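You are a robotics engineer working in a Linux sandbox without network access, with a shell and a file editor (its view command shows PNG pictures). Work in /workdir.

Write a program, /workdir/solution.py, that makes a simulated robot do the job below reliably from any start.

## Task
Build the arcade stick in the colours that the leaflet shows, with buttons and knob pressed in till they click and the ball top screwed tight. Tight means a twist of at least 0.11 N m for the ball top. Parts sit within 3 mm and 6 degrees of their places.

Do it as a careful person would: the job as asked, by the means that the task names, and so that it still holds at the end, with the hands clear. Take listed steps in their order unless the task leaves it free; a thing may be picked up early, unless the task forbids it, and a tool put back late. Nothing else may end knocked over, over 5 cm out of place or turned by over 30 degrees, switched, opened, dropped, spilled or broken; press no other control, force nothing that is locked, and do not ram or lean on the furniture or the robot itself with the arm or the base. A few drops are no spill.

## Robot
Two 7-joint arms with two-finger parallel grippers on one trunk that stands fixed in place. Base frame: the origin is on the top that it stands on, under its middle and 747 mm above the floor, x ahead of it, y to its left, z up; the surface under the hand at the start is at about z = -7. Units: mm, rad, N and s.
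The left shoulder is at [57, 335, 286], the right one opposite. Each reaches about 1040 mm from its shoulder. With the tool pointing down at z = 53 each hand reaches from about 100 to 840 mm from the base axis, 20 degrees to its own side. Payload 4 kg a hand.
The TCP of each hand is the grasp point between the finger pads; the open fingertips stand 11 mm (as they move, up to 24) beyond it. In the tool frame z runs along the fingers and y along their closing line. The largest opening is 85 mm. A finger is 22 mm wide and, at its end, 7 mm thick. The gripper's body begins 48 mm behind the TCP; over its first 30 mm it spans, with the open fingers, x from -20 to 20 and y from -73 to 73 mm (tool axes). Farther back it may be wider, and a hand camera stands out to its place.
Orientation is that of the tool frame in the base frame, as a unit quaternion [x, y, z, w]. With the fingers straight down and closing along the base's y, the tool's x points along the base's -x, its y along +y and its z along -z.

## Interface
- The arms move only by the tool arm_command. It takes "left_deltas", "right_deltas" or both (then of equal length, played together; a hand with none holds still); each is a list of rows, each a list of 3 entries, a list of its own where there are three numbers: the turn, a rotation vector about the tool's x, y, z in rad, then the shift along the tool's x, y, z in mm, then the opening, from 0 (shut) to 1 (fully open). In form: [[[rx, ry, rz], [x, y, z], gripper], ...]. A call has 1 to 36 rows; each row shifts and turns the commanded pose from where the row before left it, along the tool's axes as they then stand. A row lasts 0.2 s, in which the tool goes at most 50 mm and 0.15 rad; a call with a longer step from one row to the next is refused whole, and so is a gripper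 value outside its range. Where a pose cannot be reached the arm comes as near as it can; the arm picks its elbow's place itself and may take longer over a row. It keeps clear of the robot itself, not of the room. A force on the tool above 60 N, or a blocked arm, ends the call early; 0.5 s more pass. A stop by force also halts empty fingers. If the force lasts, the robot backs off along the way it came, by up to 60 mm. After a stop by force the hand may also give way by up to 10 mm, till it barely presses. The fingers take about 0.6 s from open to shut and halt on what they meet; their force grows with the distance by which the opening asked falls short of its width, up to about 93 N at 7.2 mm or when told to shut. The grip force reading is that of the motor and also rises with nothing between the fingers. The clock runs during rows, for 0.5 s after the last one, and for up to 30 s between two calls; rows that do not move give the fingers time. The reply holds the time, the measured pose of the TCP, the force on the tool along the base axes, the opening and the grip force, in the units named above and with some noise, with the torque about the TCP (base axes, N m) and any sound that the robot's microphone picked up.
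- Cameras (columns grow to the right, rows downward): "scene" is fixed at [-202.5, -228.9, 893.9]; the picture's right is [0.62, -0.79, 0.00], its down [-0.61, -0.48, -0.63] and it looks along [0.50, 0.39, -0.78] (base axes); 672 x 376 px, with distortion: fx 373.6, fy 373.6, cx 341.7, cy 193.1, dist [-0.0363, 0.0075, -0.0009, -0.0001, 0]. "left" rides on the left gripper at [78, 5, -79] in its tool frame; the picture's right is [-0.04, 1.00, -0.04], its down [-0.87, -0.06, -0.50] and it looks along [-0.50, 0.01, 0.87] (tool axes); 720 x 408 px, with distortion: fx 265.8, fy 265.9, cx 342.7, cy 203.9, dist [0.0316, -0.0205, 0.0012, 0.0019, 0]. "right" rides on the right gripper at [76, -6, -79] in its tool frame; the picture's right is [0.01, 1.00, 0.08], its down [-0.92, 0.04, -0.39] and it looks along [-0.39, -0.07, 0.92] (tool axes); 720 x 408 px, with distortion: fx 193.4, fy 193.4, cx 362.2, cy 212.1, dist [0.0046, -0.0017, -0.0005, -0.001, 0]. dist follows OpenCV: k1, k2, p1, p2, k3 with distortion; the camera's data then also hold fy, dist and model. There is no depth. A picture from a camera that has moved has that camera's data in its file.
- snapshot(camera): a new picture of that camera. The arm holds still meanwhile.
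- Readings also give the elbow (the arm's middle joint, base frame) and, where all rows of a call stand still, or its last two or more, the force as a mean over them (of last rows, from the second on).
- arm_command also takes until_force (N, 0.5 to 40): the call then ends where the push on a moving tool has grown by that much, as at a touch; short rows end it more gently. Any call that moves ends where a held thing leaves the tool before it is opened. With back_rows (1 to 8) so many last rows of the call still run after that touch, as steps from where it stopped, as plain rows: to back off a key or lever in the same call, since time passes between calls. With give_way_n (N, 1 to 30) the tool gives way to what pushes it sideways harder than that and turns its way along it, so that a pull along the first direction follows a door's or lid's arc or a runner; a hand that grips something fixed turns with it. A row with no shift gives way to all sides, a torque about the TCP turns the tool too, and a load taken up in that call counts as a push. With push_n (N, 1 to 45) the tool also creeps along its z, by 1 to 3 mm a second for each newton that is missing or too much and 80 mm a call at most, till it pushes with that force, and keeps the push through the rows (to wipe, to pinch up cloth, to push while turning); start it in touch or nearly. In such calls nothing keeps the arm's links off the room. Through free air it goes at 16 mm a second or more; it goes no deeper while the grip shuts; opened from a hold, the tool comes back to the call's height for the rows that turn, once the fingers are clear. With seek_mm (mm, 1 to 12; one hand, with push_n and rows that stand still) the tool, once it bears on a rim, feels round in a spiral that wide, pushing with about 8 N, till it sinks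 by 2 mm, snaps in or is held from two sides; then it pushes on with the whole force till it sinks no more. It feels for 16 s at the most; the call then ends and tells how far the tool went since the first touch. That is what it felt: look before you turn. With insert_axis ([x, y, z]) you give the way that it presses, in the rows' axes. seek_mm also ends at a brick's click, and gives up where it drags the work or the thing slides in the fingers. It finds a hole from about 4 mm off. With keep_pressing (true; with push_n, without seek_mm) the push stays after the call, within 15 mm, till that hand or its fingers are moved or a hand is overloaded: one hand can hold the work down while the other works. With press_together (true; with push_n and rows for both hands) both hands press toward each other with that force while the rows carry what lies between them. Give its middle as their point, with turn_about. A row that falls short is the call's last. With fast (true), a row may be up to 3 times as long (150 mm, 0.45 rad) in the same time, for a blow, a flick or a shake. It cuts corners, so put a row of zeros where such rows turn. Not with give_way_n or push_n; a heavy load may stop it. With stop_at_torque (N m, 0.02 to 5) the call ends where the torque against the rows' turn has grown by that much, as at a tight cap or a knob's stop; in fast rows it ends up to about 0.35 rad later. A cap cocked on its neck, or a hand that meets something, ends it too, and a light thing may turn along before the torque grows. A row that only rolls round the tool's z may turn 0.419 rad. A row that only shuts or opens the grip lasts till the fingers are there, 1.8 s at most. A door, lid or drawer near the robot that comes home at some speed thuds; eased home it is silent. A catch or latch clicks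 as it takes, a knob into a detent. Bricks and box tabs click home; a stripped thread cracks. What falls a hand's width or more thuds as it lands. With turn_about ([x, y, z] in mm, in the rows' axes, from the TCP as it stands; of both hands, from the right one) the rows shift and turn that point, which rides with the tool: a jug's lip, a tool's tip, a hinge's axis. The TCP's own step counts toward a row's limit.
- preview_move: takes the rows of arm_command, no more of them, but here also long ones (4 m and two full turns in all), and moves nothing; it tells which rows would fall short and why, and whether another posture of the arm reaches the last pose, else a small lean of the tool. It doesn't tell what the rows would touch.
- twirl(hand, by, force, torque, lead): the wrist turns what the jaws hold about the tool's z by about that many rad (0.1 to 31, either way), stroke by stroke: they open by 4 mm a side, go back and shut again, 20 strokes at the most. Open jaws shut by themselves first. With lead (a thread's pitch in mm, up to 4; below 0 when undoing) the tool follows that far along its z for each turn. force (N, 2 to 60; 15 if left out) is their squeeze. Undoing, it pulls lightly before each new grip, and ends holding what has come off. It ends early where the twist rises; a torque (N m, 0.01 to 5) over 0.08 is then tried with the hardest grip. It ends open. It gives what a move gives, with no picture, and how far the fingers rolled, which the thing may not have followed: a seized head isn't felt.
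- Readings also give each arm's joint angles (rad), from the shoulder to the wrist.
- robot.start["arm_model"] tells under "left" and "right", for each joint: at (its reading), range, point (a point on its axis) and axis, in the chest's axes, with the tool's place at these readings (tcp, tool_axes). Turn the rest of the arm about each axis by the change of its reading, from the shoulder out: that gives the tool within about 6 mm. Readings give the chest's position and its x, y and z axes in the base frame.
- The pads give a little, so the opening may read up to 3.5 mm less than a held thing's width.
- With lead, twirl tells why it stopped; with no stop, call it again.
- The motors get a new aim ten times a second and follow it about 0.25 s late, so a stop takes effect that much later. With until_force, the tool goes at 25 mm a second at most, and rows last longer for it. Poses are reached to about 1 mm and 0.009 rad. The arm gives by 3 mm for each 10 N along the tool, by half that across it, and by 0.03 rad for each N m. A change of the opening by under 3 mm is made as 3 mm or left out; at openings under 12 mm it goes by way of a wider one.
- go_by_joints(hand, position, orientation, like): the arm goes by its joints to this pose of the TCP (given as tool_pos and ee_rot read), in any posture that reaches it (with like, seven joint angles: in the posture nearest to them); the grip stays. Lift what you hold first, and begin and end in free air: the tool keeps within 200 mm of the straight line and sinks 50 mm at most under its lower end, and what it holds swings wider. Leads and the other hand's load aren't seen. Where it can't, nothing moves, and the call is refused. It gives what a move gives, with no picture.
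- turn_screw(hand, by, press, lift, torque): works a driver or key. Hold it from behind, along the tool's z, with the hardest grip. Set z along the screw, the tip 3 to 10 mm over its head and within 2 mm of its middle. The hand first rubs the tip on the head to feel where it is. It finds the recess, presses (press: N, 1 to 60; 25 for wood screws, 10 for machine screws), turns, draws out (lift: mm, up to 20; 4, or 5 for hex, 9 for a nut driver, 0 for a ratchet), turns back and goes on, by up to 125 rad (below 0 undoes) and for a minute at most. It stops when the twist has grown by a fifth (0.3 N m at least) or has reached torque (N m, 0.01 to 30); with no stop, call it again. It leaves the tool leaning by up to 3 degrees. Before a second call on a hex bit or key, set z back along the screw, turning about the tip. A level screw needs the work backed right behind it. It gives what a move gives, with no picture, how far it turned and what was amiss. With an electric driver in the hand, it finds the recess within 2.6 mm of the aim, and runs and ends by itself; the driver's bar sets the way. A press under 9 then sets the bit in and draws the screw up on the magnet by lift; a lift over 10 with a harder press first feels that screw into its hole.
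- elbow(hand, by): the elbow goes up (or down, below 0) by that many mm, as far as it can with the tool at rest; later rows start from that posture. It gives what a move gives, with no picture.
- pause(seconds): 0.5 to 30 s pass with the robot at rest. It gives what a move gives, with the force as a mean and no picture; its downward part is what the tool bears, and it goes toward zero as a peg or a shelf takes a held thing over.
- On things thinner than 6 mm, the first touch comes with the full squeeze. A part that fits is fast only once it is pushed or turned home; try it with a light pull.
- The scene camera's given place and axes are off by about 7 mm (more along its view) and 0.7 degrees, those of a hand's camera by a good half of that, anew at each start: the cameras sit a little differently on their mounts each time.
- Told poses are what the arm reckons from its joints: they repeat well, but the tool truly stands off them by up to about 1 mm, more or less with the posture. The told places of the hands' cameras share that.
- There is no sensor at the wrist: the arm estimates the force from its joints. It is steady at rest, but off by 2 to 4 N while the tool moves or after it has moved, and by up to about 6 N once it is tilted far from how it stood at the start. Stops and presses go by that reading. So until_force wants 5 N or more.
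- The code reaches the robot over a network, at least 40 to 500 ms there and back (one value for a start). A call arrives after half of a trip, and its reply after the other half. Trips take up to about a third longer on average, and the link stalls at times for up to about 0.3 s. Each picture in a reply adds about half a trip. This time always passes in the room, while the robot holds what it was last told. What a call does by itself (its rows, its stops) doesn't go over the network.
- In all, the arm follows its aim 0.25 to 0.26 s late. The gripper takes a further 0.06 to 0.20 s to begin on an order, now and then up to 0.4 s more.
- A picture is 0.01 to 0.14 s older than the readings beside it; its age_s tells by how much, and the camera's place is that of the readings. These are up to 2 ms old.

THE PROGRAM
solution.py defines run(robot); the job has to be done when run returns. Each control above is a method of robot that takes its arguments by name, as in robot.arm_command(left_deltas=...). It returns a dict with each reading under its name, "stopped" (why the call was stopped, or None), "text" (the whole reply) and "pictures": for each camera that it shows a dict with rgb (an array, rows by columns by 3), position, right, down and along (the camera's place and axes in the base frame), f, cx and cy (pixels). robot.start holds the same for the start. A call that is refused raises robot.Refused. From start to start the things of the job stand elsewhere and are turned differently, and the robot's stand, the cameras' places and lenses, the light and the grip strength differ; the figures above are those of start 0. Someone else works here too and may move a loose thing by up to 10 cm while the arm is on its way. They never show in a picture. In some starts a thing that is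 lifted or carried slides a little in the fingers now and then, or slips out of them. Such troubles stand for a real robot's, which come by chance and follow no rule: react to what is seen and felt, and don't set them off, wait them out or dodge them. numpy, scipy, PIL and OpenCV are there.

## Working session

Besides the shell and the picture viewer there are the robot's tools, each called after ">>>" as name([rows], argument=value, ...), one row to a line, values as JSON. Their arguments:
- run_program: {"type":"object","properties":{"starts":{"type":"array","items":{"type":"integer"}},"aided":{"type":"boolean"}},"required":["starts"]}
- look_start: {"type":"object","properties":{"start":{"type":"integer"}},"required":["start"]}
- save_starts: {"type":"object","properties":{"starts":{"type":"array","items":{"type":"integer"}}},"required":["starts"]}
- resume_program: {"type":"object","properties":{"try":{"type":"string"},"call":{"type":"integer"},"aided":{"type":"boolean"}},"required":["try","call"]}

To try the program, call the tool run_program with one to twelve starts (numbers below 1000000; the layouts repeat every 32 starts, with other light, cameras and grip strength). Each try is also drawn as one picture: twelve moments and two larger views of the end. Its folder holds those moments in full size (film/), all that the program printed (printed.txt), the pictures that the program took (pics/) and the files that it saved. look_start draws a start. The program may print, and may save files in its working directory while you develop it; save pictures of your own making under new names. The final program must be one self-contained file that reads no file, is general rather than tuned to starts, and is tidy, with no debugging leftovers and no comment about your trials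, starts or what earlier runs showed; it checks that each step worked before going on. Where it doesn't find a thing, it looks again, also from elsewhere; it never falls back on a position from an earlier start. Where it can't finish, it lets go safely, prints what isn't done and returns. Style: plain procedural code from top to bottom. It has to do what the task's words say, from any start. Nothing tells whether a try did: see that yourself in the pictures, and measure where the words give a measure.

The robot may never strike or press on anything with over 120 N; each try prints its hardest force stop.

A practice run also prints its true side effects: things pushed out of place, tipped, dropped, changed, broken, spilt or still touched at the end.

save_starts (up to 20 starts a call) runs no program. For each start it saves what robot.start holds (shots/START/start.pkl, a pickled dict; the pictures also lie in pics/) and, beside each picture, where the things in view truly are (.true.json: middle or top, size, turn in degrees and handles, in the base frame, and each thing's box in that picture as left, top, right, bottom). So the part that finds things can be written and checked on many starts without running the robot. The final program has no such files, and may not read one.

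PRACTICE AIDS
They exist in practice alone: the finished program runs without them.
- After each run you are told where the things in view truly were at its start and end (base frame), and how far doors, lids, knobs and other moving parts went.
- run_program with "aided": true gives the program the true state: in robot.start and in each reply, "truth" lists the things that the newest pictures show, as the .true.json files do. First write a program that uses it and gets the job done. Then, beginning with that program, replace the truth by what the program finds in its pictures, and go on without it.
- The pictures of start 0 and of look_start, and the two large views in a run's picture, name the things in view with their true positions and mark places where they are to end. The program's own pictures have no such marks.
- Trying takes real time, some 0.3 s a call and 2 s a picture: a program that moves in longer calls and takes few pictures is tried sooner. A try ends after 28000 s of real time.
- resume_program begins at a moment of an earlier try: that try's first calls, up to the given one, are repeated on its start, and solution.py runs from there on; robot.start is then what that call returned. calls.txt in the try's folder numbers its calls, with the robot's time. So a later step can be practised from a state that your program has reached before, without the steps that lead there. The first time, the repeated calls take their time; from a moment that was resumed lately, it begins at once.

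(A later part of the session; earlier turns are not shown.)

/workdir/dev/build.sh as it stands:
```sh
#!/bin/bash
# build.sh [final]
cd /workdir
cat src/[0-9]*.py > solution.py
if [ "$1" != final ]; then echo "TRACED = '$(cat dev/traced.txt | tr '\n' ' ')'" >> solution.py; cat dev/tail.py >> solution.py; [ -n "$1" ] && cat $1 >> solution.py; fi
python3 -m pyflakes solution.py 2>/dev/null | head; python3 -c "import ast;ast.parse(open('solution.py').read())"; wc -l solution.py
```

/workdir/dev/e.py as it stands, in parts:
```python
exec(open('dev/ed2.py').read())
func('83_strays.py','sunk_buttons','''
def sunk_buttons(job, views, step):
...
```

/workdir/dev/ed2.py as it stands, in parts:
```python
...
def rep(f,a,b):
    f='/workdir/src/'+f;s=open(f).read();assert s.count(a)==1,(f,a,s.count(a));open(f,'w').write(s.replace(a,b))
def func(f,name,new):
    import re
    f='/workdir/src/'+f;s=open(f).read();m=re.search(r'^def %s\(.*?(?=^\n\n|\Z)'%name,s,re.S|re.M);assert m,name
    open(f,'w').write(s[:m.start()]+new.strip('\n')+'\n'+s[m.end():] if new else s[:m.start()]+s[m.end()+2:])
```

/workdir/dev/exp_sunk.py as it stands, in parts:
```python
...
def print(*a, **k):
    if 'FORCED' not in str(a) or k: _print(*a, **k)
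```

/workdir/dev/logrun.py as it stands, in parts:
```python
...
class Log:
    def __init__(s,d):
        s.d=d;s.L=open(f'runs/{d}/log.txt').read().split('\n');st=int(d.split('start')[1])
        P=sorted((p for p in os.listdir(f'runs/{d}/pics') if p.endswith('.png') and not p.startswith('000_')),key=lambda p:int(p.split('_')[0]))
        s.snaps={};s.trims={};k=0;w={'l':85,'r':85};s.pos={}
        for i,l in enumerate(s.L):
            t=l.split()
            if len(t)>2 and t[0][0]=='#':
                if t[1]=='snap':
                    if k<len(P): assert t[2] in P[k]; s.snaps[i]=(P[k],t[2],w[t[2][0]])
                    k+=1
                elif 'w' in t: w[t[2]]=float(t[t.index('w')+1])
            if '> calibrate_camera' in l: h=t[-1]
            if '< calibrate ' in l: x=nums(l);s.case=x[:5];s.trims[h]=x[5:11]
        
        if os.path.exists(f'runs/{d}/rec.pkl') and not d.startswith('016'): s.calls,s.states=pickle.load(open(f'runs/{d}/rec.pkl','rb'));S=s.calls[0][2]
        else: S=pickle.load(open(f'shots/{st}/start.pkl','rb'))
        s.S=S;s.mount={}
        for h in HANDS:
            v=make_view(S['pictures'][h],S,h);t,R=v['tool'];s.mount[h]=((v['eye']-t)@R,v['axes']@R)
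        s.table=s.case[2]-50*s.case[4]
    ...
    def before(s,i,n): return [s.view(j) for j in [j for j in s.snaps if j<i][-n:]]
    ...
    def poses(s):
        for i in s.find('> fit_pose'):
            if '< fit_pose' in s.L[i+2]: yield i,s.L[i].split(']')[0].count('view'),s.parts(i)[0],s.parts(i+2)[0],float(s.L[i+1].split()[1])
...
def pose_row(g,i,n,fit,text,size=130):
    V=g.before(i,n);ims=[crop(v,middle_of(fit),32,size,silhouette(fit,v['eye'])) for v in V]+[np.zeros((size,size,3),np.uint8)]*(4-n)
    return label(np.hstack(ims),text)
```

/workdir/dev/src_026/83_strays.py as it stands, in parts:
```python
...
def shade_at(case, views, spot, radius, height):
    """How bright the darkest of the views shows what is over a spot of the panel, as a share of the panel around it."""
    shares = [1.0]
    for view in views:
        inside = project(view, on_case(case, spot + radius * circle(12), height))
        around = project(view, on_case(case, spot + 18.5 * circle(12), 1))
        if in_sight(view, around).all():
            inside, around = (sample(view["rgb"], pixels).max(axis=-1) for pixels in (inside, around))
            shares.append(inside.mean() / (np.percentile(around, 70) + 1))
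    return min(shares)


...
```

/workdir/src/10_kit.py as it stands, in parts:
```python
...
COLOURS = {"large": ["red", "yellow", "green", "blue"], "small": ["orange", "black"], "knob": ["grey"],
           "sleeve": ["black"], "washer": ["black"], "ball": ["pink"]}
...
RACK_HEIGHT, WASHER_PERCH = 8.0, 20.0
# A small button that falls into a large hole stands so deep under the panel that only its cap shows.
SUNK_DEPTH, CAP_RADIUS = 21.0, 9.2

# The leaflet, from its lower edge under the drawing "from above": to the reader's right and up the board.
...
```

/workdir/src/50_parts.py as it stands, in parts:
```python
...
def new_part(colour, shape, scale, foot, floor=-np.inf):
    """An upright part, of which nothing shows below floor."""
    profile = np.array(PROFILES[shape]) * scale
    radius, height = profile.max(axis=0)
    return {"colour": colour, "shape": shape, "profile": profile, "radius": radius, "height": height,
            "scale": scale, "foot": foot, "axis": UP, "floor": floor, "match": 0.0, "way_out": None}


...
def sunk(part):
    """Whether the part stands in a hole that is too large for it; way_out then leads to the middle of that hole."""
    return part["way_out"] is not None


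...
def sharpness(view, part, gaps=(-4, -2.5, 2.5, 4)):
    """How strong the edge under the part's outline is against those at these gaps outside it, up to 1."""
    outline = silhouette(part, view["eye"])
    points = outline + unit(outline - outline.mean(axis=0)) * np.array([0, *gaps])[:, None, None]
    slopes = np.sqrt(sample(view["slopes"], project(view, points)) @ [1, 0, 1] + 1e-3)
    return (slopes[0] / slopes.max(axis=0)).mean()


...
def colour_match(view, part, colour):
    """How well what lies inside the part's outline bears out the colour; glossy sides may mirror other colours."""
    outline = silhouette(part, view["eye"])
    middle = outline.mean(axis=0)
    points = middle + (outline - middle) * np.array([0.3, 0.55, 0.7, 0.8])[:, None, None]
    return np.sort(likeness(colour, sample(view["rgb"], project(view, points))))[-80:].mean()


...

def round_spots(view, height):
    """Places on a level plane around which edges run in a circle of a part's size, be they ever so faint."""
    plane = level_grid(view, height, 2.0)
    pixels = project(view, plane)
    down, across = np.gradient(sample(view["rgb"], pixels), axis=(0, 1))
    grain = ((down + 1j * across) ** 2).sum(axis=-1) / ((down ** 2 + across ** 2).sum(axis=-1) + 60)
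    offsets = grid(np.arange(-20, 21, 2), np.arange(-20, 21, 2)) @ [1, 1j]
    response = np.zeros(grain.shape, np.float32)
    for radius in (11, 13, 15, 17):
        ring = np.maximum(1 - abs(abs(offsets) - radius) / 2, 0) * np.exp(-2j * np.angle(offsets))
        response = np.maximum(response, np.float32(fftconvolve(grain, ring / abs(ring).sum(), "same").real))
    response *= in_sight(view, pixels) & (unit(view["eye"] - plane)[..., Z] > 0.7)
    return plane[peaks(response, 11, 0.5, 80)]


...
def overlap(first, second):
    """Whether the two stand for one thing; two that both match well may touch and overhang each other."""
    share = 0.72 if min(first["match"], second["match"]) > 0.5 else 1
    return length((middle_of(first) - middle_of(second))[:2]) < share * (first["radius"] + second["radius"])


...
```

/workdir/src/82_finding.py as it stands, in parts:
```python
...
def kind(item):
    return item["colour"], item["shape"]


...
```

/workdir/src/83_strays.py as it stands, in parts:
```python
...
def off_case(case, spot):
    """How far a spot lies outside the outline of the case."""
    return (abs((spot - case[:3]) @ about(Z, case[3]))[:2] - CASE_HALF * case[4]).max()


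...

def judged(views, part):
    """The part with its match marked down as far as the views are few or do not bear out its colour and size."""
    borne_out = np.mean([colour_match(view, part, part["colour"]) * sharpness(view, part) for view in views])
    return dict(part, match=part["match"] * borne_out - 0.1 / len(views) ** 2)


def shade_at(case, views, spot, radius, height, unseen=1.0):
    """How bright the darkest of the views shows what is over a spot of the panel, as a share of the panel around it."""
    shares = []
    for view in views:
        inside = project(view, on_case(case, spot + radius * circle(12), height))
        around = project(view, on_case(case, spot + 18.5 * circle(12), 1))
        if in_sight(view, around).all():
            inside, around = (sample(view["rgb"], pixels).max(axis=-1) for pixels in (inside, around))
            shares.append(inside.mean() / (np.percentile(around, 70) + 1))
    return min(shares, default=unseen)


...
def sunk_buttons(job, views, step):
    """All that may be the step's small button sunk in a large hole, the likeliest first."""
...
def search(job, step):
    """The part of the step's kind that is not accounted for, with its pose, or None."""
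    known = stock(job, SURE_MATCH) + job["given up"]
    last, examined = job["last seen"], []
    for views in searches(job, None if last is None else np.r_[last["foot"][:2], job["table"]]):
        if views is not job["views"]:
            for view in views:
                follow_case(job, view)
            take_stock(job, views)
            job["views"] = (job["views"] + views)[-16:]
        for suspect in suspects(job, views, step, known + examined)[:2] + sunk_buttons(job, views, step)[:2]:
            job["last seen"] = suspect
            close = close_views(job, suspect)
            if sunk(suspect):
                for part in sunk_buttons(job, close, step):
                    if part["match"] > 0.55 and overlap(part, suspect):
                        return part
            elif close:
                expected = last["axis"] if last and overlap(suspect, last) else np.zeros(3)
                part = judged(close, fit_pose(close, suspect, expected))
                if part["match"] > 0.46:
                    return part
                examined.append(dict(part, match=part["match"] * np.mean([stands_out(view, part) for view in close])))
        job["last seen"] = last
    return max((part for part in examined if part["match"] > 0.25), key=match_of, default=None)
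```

```bash
cd /workdir && grep -n -E "^\s*[<>] |TRUTH|FORCED|hole" runs/027_start51/log.txt | grep -v -E "follow_case|park|back_off" | sed -n 12,90p | cut -c1-330
```

```text
57:> calibrate_camera left
75:  > calibrate list5
76:  < calibrate [[245.36 95.76 38.84 -1.48  0.94], [-0.36 6.64 3.38 -6.77 -8.92 6.53], 0.20]
77:  > feel_panel left
86:  < feel_panel 38.20
87:  > calibrate list5 38.20
88:  < calibrate [[245.39 95.73 38.2  -1.48  0.94], [-0.38 6.64 4.08 -6.82 -9.35 6.74], 0.16]
91:> read_colours view [479.49 24.55 -5.   0.07  1. ]
92:< read_colours [[orange, black, black, black, black, orange, red, blue, green, yellow, yellow, green, blue, red], 0.95]
93:> take_stock list12
94:> do_step {place=0 colour=orange shape=small}
95:  > bring {place=0 colour=orange shape=small} [<orange small [ 455.26 -130.4  -8.96] 0.77>, <orange small [ 443.88 -261.26  -8.96] 0.73>]
97:    > pick {hand=left cost=0.90 pitch=0.00 heading=3.50 part=<orange small [ 455.26 -130.4  -8.96] 0.77> width=25.47 shallow=0.00 sighted=True}
112:    !! bring Setback('FORCED DROP')
117:  > search {place=0 colour=orange shape=small}
131:    > take_stock [view, view, view]
132:    > suspects [view, view, view] {place=0 colour=orange shape=small} list5[<orange small [ 443.88 -261.26  -8.96] 0.73>, <black small [ 168.85 -215.18  -8.96] 0.90>, <black small [ 263.43 -191.74  -8.96] 0.89>]
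133:    < suspects list11[<orange small [293.46 352.98 -10.96] 0.37>, <orange small [151.18 -85.46 -10.96] 0.32>, <orange small [ 342.31 -158.46  7.78] 0.31 tilt 90 az 135>]
134:    > sunk_buttons [view, view, view] {place=0 colour=orange shape=small}
135:    < sunk_buttons [<orange small [264.4  34.74 18.4 ] 0.92>]
136:    > close_views <orange small [293.46 352.98 -10.96] 0.37>
147:    < close_views [view, view, view, view]
148:    > fit_pose [view, view, view, view] <orange small [293.46 352.98 -10.96] 0.37> [0. 0. 0.]
150:    < fit_pose <orange small [294.16 356.83  7.95] 0.67 tilt 180 az -180>
151:    > close_views <orange small [151.18 -85.46 -10.96] 0.32>
164:    < close_views [view, view, view, view]
165:    > fit_pose [view, view, view, view] <orange small [151.18 -85.46 -10.96] 0.32> [0. 0. 0.]
167:    < fit_pose <orange small [151.14 -92.36 11.22] 0.21 tilt 119 az 100>
168:    > close_views <orange small [264.4  34.74 18.4 ] 0.92>
179:    < close_views [view, view, view, view]
180:    > sunk_buttons [view, view, view, view] {place=0 colour=orange shape=small}
181:    < sunk_buttons [<orange small [264.4  35.11 18.4 ] 0.82>]
182:  < search <orange small [264.4  35.11 18.4 ] 0.82>
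183:  > bring {place=0 colour=orange shape=small} [<orange small [264.4  35.11 18.4 ] 0.82>]
185:    > pick {hand=left cost=3.67 pitch=0.70 heading=3.76 part=<orange small [264.4  35.11 18.4 ] 0.82> width=17.35 shallow=3.50 sighted=True}
195:  > search {place=0 colour=orange shape=small}
209:    > take_stock [view, view, view]
210:    > suspects [view, view, view] {place=0 colour=orange shape=small} [<orange small [ 443.88 -261.26  -8.96] 0.73>, <black small [ 168.85 -215.18  -8.96] 0.90>, <black small [175.45 -91.32 -8.96] 0.89>, <black small [ 341.88 -292.76  -8.96] 0.88>]
211:    < suspects list11[<orange small [293.69 353.61 -10.96] 0.37>, <orange small [148.76 -89.22 -14.96] 0.31>, <orange small [197.01 352.77  5.78] 0.30 tilt 90 az 45>]
212:    > sunk_buttons [view, view, view] {place=0 colour=orange shape=small}
213:    < sunk_buttons [<orange small [264.26 34.59 18.4 ] 0.87>]
214:    > close_views <orange small [293.69 353.61 -10.96] 0.37>
225:    < close_views [view, view, view, view]
226:    > fit_pose [view, view, view, view] <orange small [293.69 353.61 -10.96] 0.37> [0. 0. 0.]
228:    < fit_pose <orange small [293.69 357.81  7.48] 0.70 tilt 180 az -180>
229:    > close_views <orange small [148.76 -89.22 -14.96] 0.31>
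243:    < close_views [view, view, view, view]
244:    > fit_pose [view, view, view, view] <orange small [148.76 -89.22 -14.96] 0.31> [0. 0. 0.]
246:    < fit_pose <orange small [151.56 -92.73 10.02] 0.20 tilt 119 az 100>
247:    > close_views <orange small [264.26 34.59 18.4 ] 0.87>
258:    < close_views [view, view, view, view]
259:    > sunk_buttons [view, view, view, view] {place=0 colour=orange shape=small}
260:    < sunk_buttons [<orange small [264.51 34.97 18.4 ] 0.84>]
261:  < search <orange small [264.51 34.97 18.4 ] 0.84>
262:  > bring {place=0 colour=orange shape=small} [<orange small [264.51 34.97 18.4 ] 0.84>]
264:    > pick {hand=left cost=3.68 pitch=0.70 heading=3.50 part=<orange small [264.51 34.97 18.4 ] 0.84> width=17.35 shallow=3.50 sighted=True}
274:  > search {place=0 colour=orange shape=small}
288:    > take_stock [view, view, view]
289:    > suspects [view, view, view] {place=0 colour=orange shape=small} [<orange small [ 443.88 -261.26  -8.96] 0.73>, <black small [ 168.85 -215.18  -8.96] 0.90>, <black small [175.41 -91.6  -8.96] 0.89>, <black small [ 341.88 -292.76  -8.96] 0.88>]
290:    < suspects list12[<orange small [293.54 353.49 -10.96] 0.36>, <orange small [196.79 352.98  5.78] 0.33 tilt 90 az 45>, <orange small [ 334.92 -152.89  -6.96] 0.29>]
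291:    > sunk_buttons [view, view, view] {place=0 colour=orange shape=small}
292:    < sunk_buttons [<orange small [264.45 34.61 18.4 ] 0.90>]
293:    > close_views <orange small [293.54 353.49 -10.96] 0.36>
304:    < close_views [view, view, view, view]
305:    > fit_pose [view, view, view, view] <orange small [293.54 353.49 -10.96] 0.36> [0. 0. 0.]
307:    < fit_pose <orange small [293.89 356.99  7.95] 0.67 tilt 180 az -180>
308:    > close_views <orange small [196.79 352.98  5.78] 0.33 tilt 90 az 45>
319:    < close_views [view, view, view, view]
320:    > fit_pose [view, view, view, view] <orange small [196.79 352.98  5.78] 0.33 tilt 90 az 45> [0. 0. 0.]
322:    < fit_pose <orange small [205.14 362.04 -2.74] 0.60>
323:    > close_views <orange small [264.45 34.61 18.4 ] 0.90>
334:    < close_views [view, view, view, view]
335:    > sunk_buttons [view, view, view, view] {place=0 colour=orange shape=small}
336:    < sunk_buttons [<orange small [264.45 35.49 18.4 ] 0.83>]
337:  < search <orange small [264.45 35.49 18.4 ] 0.83>
338:  > bring {place=0 colour=orange shape=small} [<orange small [264.45 35.49 18.4 ] 0.83>]
340:    > pick {hand=left cost=3.85 pitch=0.70 heading=0.88 part=<orange small [264.45 35.49 18.4 ] 0.83> width=17.35 shallow=3.50 sighted=True}
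350:  > search {place=0 colour=orange shape=small}
365:    > take_stock [view, view, view]
```

```bash
cd /workdir && grep -n -E "< search|> pick|press_home|> put_in|> insert|< insert|!! " runs/027_start51/log.txt | cut -c1-200 | head -70
```

```text
97:    > pick {hand=left cost=0.90 pitch=0.00 heading=3.50 part=<orange small [ 455.26 -130.4  -8.96] 0.77> width=25.47 shallow=0.00 sighted=True}
112:    !! bring Setback('FORCED DROP')
182:  < search <orange small [264.4  35.11 18.4 ] 0.82>
185:    > pick {hand=left cost=3.67 pitch=0.70 heading=3.76 part=<orange small [264.4  35.11 18.4 ] 0.82> width=17.35 shallow=3.50 sighted=True}
189:      !! pick Setback('the fingers did not close on the part')
190:    !! bring Setback('the fingers did not close on the part')
261:  < search <orange small [264.51 34.97 18.4 ] 0.84>
264:    > pick {hand=left cost=3.68 pitch=0.70 heading=3.50 part=<orange small [264.51 34.97 18.4 ] 0.84> width=17.35 shallow=3.50 sighted=True}
268:      !! pick Setback('the fingers did not close on the part')
269:    !! bring Setback('the fingers did not close on the part')
337:  < search <orange small [264.45 35.49 18.4 ] 0.83>
340:    > pick {hand=left cost=3.85 pitch=0.70 heading=0.88 part=<orange small [264.45 35.49 18.4 ] 0.83> width=17.35 shallow=3.50 sighted=True}
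344:      !! pick Setback('the fingers did not close on the part')
345:    !! bring Setback('the fingers did not close on the part')
385:  < search <orange small [ 263.56 -191.37  -8.49] 0.47>
388:    > pick {hand=left cost=0.55 pitch=0.00 heading=-0.95 part=<orange small [ 263.56 -191.37  -8.49] 0.47> width=25.47 shallow=0.00 sighted=True}
394:    > put_in left {place=0 colour=orange shape=small} 0.00
399:      > insert left {place=0 colour=orange shape=small}
402:      < insert True
406:  > press_home {place=0 colour=orange shape=small}
428:    !! press_home Setback('the part did not click')
496:  < search <orange small [264.44 35.17 18.4 ] 0.85>
499:    > pick {hand=left cost=3.85 pitch=0.70 heading=0.88 part=<orange small [264.44 35.17 18.4 ] 0.85> width=17.35 shallow=3.50 sighted=True}
503:      !! pick Setback('the fingers did not close on the part')
504:    !! bring Setback('the fingers did not close on the part')
578:  < search <orange small [264.13 35.5  18.4 ] 0.83>
581:    > pick {hand=left cost=3.68 pitch=0.70 heading=3.76 part=<orange small [264.13 35.5  18.4 ] 0.83> width=17.35 shallow=3.50 sighted=True}
585:      !! pick Setback('the fingers did not close on the part')
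586:    !! bring Setback('the fingers did not close on the part')
657:  < search <orange small [263.17 35.64 18.4 ] 0.81>
660:    > pick {hand=left cost=3.68 pitch=0.70 heading=3.50 part=<orange small [263.17 35.64 18.4 ] 0.81> width=17.35 shallow=3.50 sighted=True}
664:      !! pick Setback('the fingers did not close on the part')
665:    !! bring Setback('the fingers did not close on the part')
733:  < search <orange small [263.32 35.58 18.4 ] 0.81>
736:    > pick {hand=left cost=4.00 pitch=0.70 heading=1.14 part=<orange small [263.32 35.58 18.4 ] 0.81> width=17.35 shallow=3.50 sighted=True}
743:      !! pick Setback('the part did not come up')
744:    !! bring Setback('the part did not come up')
818:  < search <orange small [265.18 32.87 18.4 ] 0.84>
821:    > pick {hand=left cost=3.81 pitch=0.70 heading=3.23 part=<orange small [265.18 32.87 18.4 ] 0.84> width=17.35 shallow=3.50 sighted=True}
825:      !! pick Setback('the fingers did not close on the part')
826:    !! bring Setback('the fingers did not close on the part')
894:  < search <orange small [265.44 31.58 18.4 ] 0.82>
897:    > pick {hand=left cost=4.15 pitch=0.70 heading=1.66 part=<orange small [265.44 31.58 18.4 ] 0.82> width=17.35 shallow=3.50 sighted=True}
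901:      !! pick Setback('the fingers did not close on the part')
902:    !! bring Setback('the fingers did not close on the part')
973:  < search <orange small [265.15 30.94 18.4 ] 0.82>
976:    > pick {hand=left cost=3.97 pitch=0.70 heading=2.98 part=<orange small [265.15 30.94 18.4 ] 0.82> width=17.35 shallow=3.50 sighted=True}
980:      !! pick Setback('the fingers did not close on the part')
981:    !! bring Setback('the fingers did not close on the part')
1049:  < search <orange small [265.33 31.02 18.4 ] 0.82>
1053:    > pick {hand=left cost=4.34 pitch=0.70 heading=2.71 part=<orange small [265.33 31.02 18.4 ] 0.82> width=17.35 shallow=3.50 sighted=True}
1057:      !! pick Setback('the fingers did not close on the part')
1058:    !! bring Setback('the fingers did not close on the part')
1126:  < search <orange small [265.36 30.77 18.4 ] 0.82>
1129:    > pick {hand=left cost=4.51 pitch=0.70 heading=1.93 part=<orange small [265.36 30.77 18.4 ] 0.82> width=17.35 shallow=3.50 sighted=True}
1133:      !! pick Setback('the fingers did not close on the part')
1134:    !! bring Setback('the fingers did not close on the part')
1206:  < search <orange small [265.11 30.92 18.4 ] 0.86>
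1209:    > pick {hand=left cost=4.27 pitch=0.70 heading=2.45 part=<orange small [265.11 30.92 18.4 ] 0.86> width=17.35 shallow=3.50 sighted=True}
1213:      !! pick Setback('the fingers did not close on the part')
1214:    !! bring Setback('the fingers did not close on the part')
1282:  < search <orange small [264.16 30.58 18.4 ] 0.84>
1285:    > pick {hand=left cost=5.11 pitch=0.70 heading=1.40 part=<orange small [264.16 30.58 18.4 ] 0.84> width=17.35 shallow=3.50 sighted=True}
1289:      !! pick Setback('the fingers did not close on the part')
1290:    !! bring Setback('the fingers did not close on the part')
1359:  < search <orange small [263.97 30.62 18.4 ] 0.83>
1368:    > pick {hand=right cost=5.13 pitch=0.70 heading=-0.95 part=<orange small [263.97 30.62 18.4 ] 0.83> width=17.35 shallow=3.50 sighted=True}
1372:      !! pick Setback('the fingers did not close on the part')
1373:    !! bring Setback('the fingers did not close on the part')
1444:  < search <orange small [263.44 30.77 18.4 ] 0.85>
```

```bash
cd /workdir && sed -n 350,386p runs/027_start51/log.txt | grep -E "[<>] " | cut -c1-300; cat > dev/t.py <<'E'
exec(open('dev/load.py').read()); exec(open('dev/logrun.py').read())
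g=Log('027_start51')
rows=[]
for i,n,a,fit,t in list(g.poses())[:8]:
    V=g.before(i,n); fit['floor']=g.table
    print(i,n,np.round(fit['foot']),fit['match'],round(judged(V,fit)['match'],2),[[round(float(colour_match(v,fit,c)),2) for v in V] for c in ('orange','black')])
    rows.append(pose_row(g,i,n,fit,str(i)))
cv2.imwrite('dev/a.png',np.hstack([np.vstack(rows[:4]),np.vstack(rows[4:8])])[:,:,::-1])
E
python3 dev/t.py
```

```text
  > search {place=0 colour=orange shape=small}
    > follow_case view
    < follow_case True
    > follow_case view
    < follow_case True
    > follow_case view
    < follow_case True
    > take_stock [view, view, view]
    > suspects [view, view, view] {place=0 colour=orange shape=small} [<orange small [ 443.88 -261.26  -8.96] 0.73>, <black small [175.53 -91.49 -8.96] 0.90>, <black small [ 168.85 -215.18  -8.96] 0.90>, <black small [ 341.88 -292.76  -8.96] 0.88>]
    < suspects list12[<orange small [ 263.56 -192.07  -8.96] 0.38>, <orange small [151.06 -86.44 -10.96] 0.30>, <orange small [ 342.19 -158.45  7.78] 0.29 tilt 90 az 135>]
    > sunk_buttons [view, view, view] {place=0 colour=orange shape=small}
    < sunk_buttons [<orange small [264.63 34.17 18.4 ] 0.90>]
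    > close_views <orange small [ 263.56 -192.07  -8.96] 0.38>
    < close_views [view, view, view, view]
    > fit_pose [view, view, view, view] <orange small [ 263.56 -192.07  -8.96] 0.38> [0. 0. 0.]
    < fit_pose <orange small [ 263.56 -191.37  -8.49] 0.95>
  < search <orange small [ 263.56 -191.37  -8.49] 0.47>
  > bring {place=0 colour=orange shape=small} [<orange small [ 263.56 -191.37  -8.49] 0.47>]
147 4 [294. 357.   8.] 0.67 0.37 [[0.88, 0.9, 0.88, 0.02], [0.9, 0.91, 0.99, 0.8]]
164 4 [151. -92.  11.] 0.21 0.14 [[1.0, 1.0, 1.0, 1.0], [0.0, 0.0, 0.0, 0.0]]
225 4 [294. 358.   7.] 0.7 0.38 [[0.88, 0.91, 0.88, 0.0], [0.63, 0.92, 1.0, 0.65]]
243 4 [152. -93.  10.] 0.2 0.14 [[1.0, 1.0, 1.0, 1.0], [0.0, 0.0, 0.0, 0.0]]
304 4 [294. 357.   8.] 0.67 0.38 [[0.89, 0.9, 0.88, 0.01], [0.71, 0.97, 0.99, 0.8]]
319 4 [205. 362.  -3.] 0.6 0.39 [[0.9, 0.9, 0.88, 0.88], [0.0, 0.0, 0.0, 0.0]]
381 4 [ 264. -191.   -8.] 0.95 0.47 [[0.89, 0.44, 0.76, 0.0], [1.0, 1.0, 1.0, 1.0]]
463 4 [294. 357.   8.] 0.67 0.37 [[0.89, 0.91, 0.88, 0.0], [0.66, 0.97, 0.95, 0.76]]
```

View /workdir/dev/a.png

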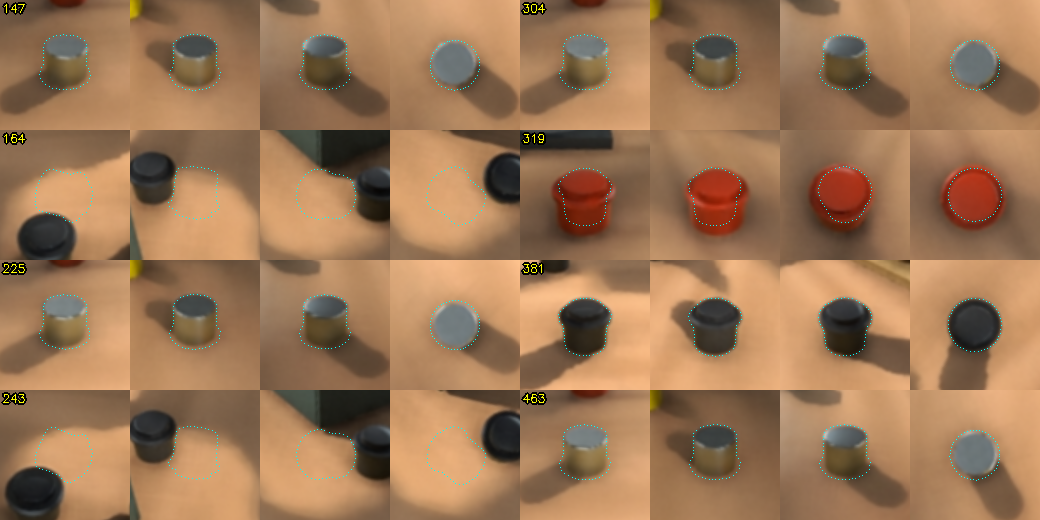

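```bash
cd /workdir && grep -n -i -E "force|stopped" runs/027_start48/log.txt | grep -v -E "until|grown|push" | cut -c1-220 | head; cat dev/ed2.py
```

```text
113:    !! bring Setback('FORCED DROP')
176:      #116 arm_c l  [313.0, -144.8, 76.6] F [-2.4, -0.7, -1.2] w 12.5 T 0.17 t 353.3  stopped in row 1 (left hand): the force on the tool passed its limit at 60 N (the readings are from after the stop)
import os;os.chdir('/workdir')
def rep(f,a,b):
    f='/workdir/src/'+f;s=open(f).read();assert s.count(a)==1,(f,a,s.count(a));open(f,'w').write(s.replace(a,b))
def func(f,name,new):
    import re
    f='/workdir/src/'+f;s=open(f).read();m=re.search(r'^def %s\(.*?(?=^\n\n|\Z)'%name,s,re.S|re.M);assert m,name
    open(f,'w').write(s[:m.start()]+new.strip('\n')+'\n'+s[m.end():] if new else s[:m.start()]+s[m.end()+2:])
```

```bash
cd /workdir && sed -n 168,180p runs/027_start48/log.txt | cut -c1-200; cat > dev/t.py <<'E'
exec(open('dev/ed2.py').read())
rep('10_kit.py','''# A small button that falls into a large hole stands so deep under the panel that only its cap shows.
SUNK_DEPTH, CAP_RADIUS = 21.0, 9.2
''','')
rep('50_parts.py',', "way_out": None}','}')
func('50_parts.py','sunk','')
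func('83_strays.py','sunk_buttons','')
rep('83_strays.py','height, unseen=1.0):','height):')
rep('83_strays.py','    shares = []\n','    shares = [1.0]\n')
rep('83_strays.py','min(shares, default=unseen)','min(shares)')
rep('83_strays.py',' + sunk_buttons(job, views, step)[:2]','')
rep('83_strays.py','''            if sunk(suspect):
                for part in sunk_buttons(job, close, step):
                    if part["match"] > 0.55 and overlap(part, suspect):
                        return part
            elif close:
''','''            if close:
''')
func('83_strays.py','judged','''
def judged(views, part):
    """The part with its match marked down where the views are few, doubt its size, or favour another colour."""
    borne_out = {colour: np.mean([colour_match(view, part, colour) * sharpness(view, part) for view in views]) + 1e-6
                 for colour in COLOURS[part["shape"]]}
    share = borne_out[part["colour"]] ** 2 / max(borne_out.values())
    return dict(part, match=part["match"] * share - 0.1 / len(views) ** 2)
''')
E
python3 dev/t.py; cp dev/src_026/84_planning.py src/; sed -i 's/ *sunk_buttons//' dev/traced.txt; diff -r dev/src_026 src | grep -v "^---" | cut -c1-150 | head -70; dev/build.sh final; awk 'length>120' solution.py
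```

```text
    > sunk_buttons [view, view, view, view] {place=0 colour=orange shape=small}
    < sunk_buttons [<orange small [ 314.38 -150.65  28.45] 0.64>]
  < search <orange small [ 314.38 -150.65  28.45] 0.64>
  > bring {place=0 colour=orange shape=small} [<orange small [ 314.38 -150.65  28.45] 0.64>]
    #113 go_by l  [311.1, -145.1, 176.4] F [-2.5, -0.3, -3.4] w 85.3 T 0.22 t 348.0  
    > pick {hand=left cost=3.08 pitch=0.70 heading=-1.06 part=<orange small [ 314.38 -150.65  28.45] 0.64> width=18.78 shallow=3.50 sighted=True}
      #114 arm_c l  [311.2, -145.0, 105.5] F [-2.5, -0.4, -2.9] w 31.2 T 0.15 t 349.8  
      #115 arm_c l {until_force=8} [311.2, -144.9, 75.5] F [-3.8, 0.7, 3.9] w 31.2 T 0.43 t 352.0  
      #116 arm_c l  [313.0, -144.8, 76.6] F [-2.4, -0.7, -1.2] w 12.5 T 0.17 t 353.3  stopped in row 1 (left hand): the force on the tool passed its limit at 60 N (the readings are from after the stop
      !! pick Setback('the fingers did not close on the part')
    !! bring Setback('the fingers did not close on the part')
  > back_off 
    #117 arm_c l  [313.0, -144.7, 76.6] F [-2.5, -0.5, -1.7] w 24.4 T 0.18 t 354.6  
diff -r dev/src_026/10_kit.py src/10_kit.py
8a9
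> from scipy.signal import fftconvolve
diff -r dev/src_026/50_parts.py src/50_parts.py
140a141,164
> def round_spots(view, height):
>     """Places on a level plane around which edges run in a circle of a part's size, be they ever so faint."""
>     plane = level_grid(view, height, 2.0)
>     pixels = project(view, plane)
>     down, across = np.gradient(sample(view["rgb"], pixels), axis=(0, 1))
>     grain = ((down + 1j * across) ** 2).sum(axis=-1) / ((down ** 2 + across ** 2).sum(axis=-1) + 60)
>     offsets = grid(np.arange(-20, 21, 2), np.arange(-20, 21, 2)) @ [1, 1j]
>     response = np.zeros(grain.shape, np.float32)
>     for radius in (11, 13, 15, 17):
>         ring = np.maximum(1 - abs(abs(offsets) - radius) / 2, 0) * np.exp(-2j * np.angle(offsets))
>         response = np.maximum(response, np.float32(fftconvolve(grain, ring / abs(ring).sum(), "same").real))
>     response *= in_sight(view, pixels) & (unit(view["eye"] - plane)[..., Z] > 0.7)
>     return plane[peaks(response, 11, 0.5, 80)]
> 
> 
> def likely_spots(view, height, colours=(None,)):
>     """Places on a level plane where a part may be."""
>     spots = round_spots(view, height)
>     for colour in colours:
>         more = blobs(view, height, colour)
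>         spots = np.vstack([spots, more[(length(more[:, None] - spots) > 9).all(axis=1)]])
>     return spots
> 
> 
diff -r dev/src_026/82_finding.py src/82_finding.py
38c38
<         spots = blobs(view, job["table"] + 17)
>         spots = likely_spots(view, job["table"] + 17)
diff -r dev/src_026/83_strays.py src/83_strays.py
23,25c23,27
<     """The part with its match marked down as far as the views are few or do not bear out its colour and size."""
<     borne_out = np.mean([colour_match(view, part, part["colour"]) * sharpness(view, part) for view in views])
<     return dict(part, match=part["match"] * borne_out - 0.1 / len(views) ** 2)
>     """The part with its match marked down where the views are few, doubt its size, or favour another colour."""
>     borne_out = {colour: np.mean([colour_match(view, part, colour) * sharpness(view, part) for view in views]) + 1e-6
>                  for colour in COLOURS[part["shape"]]}
>     share = borne_out[part["colour"]] ** 2 / max(borne_out.values())
>     return dict(part, match=part["match"] * share - 0.1 / len(views) ** 2)
67c69
<             and leeway(np.r_[spot[:2], 3][None], 0, trunk_blocks()).min() > 0)
>             and leeway(np.r_[spot[:2], 3][None], 0, trunk_blocks() + room_blocks(job)[1:2]).min() > 0)
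82c84
<         for spot in np.vstack([blobs(view, middle_of(model)[Z], colour) for colour in (None, step["colour"])]):
>         for spot in likely_spots(view, middle_of(model)[Z], (None, step["colour"])):
1819 solution.py
```

```bash
cd /workdir && cat > dev/t.py <<'E'
exec(open('dev/load.py').read()); exec(open('dev/logrun.py').read())
import glob
def old(views, part):
    b = np.mean([colour_match(view, part, part["colour"]) * sharpness(view, part) for view in views])
    return part["match"] * b - 0.1 / len(views) ** 2
N=0;rows=[]
for d in sorted(os.listdir('runs')):
    if not os.path.exists(f'runs/{d}/log.txt') or d<'017' or '< fit_pose' not in open(f'runs/{d}/log.txt').read(): continue
    try: g=Log(d)
    except Exception as e: print(d,'skip',repr(e)[:50]); continue
    for i,n,a,fit,t in list(g.poses())[:14]:
        if fit['shape'] not in ('small','large'): continue
        try: V=g.before(i,n)
        except Exception: continue
        if max(g.snaps)<i-6: continue
        fit['floor']=g.table if off_case(g.case,fit['foot'])>6 else g.case[2]
        o,w=old(V,fit),judged(V,fit)['match']; N+=o>0.46
        if o>0.4 and o-w>0.005: print(d,i,kind(fit),round(o,2),round(w,2)); rows.append(pose_row(g,i,n,fit,d+' '+fit['colour']))
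print(N)
if rows: cv2.imwrite('dev/a.png',np.vstack(rows[:8])[:,:,::-1])
E
timeout 550 python3 dev/t.py
```

```text
027_start51 381 ('orange', 'small') 0.47 0.24
74
```

```bash
cd /workdir && dev/build.sh final && cp -r src dev/src_028 && cp solution.py dev/final_028.py && tail -22 solution.py | head -5 && grep -n -E "open\(|pickle|_LOG|truth" solution.py | head
```

```text
1819 solution.py

def name_of(step):
    name = f"{step['colour']} {step['shape']}"
    return f"{name} button for hole {step['place'] + 1}" if step["shape"] in HOLE_SHAPES else name
```

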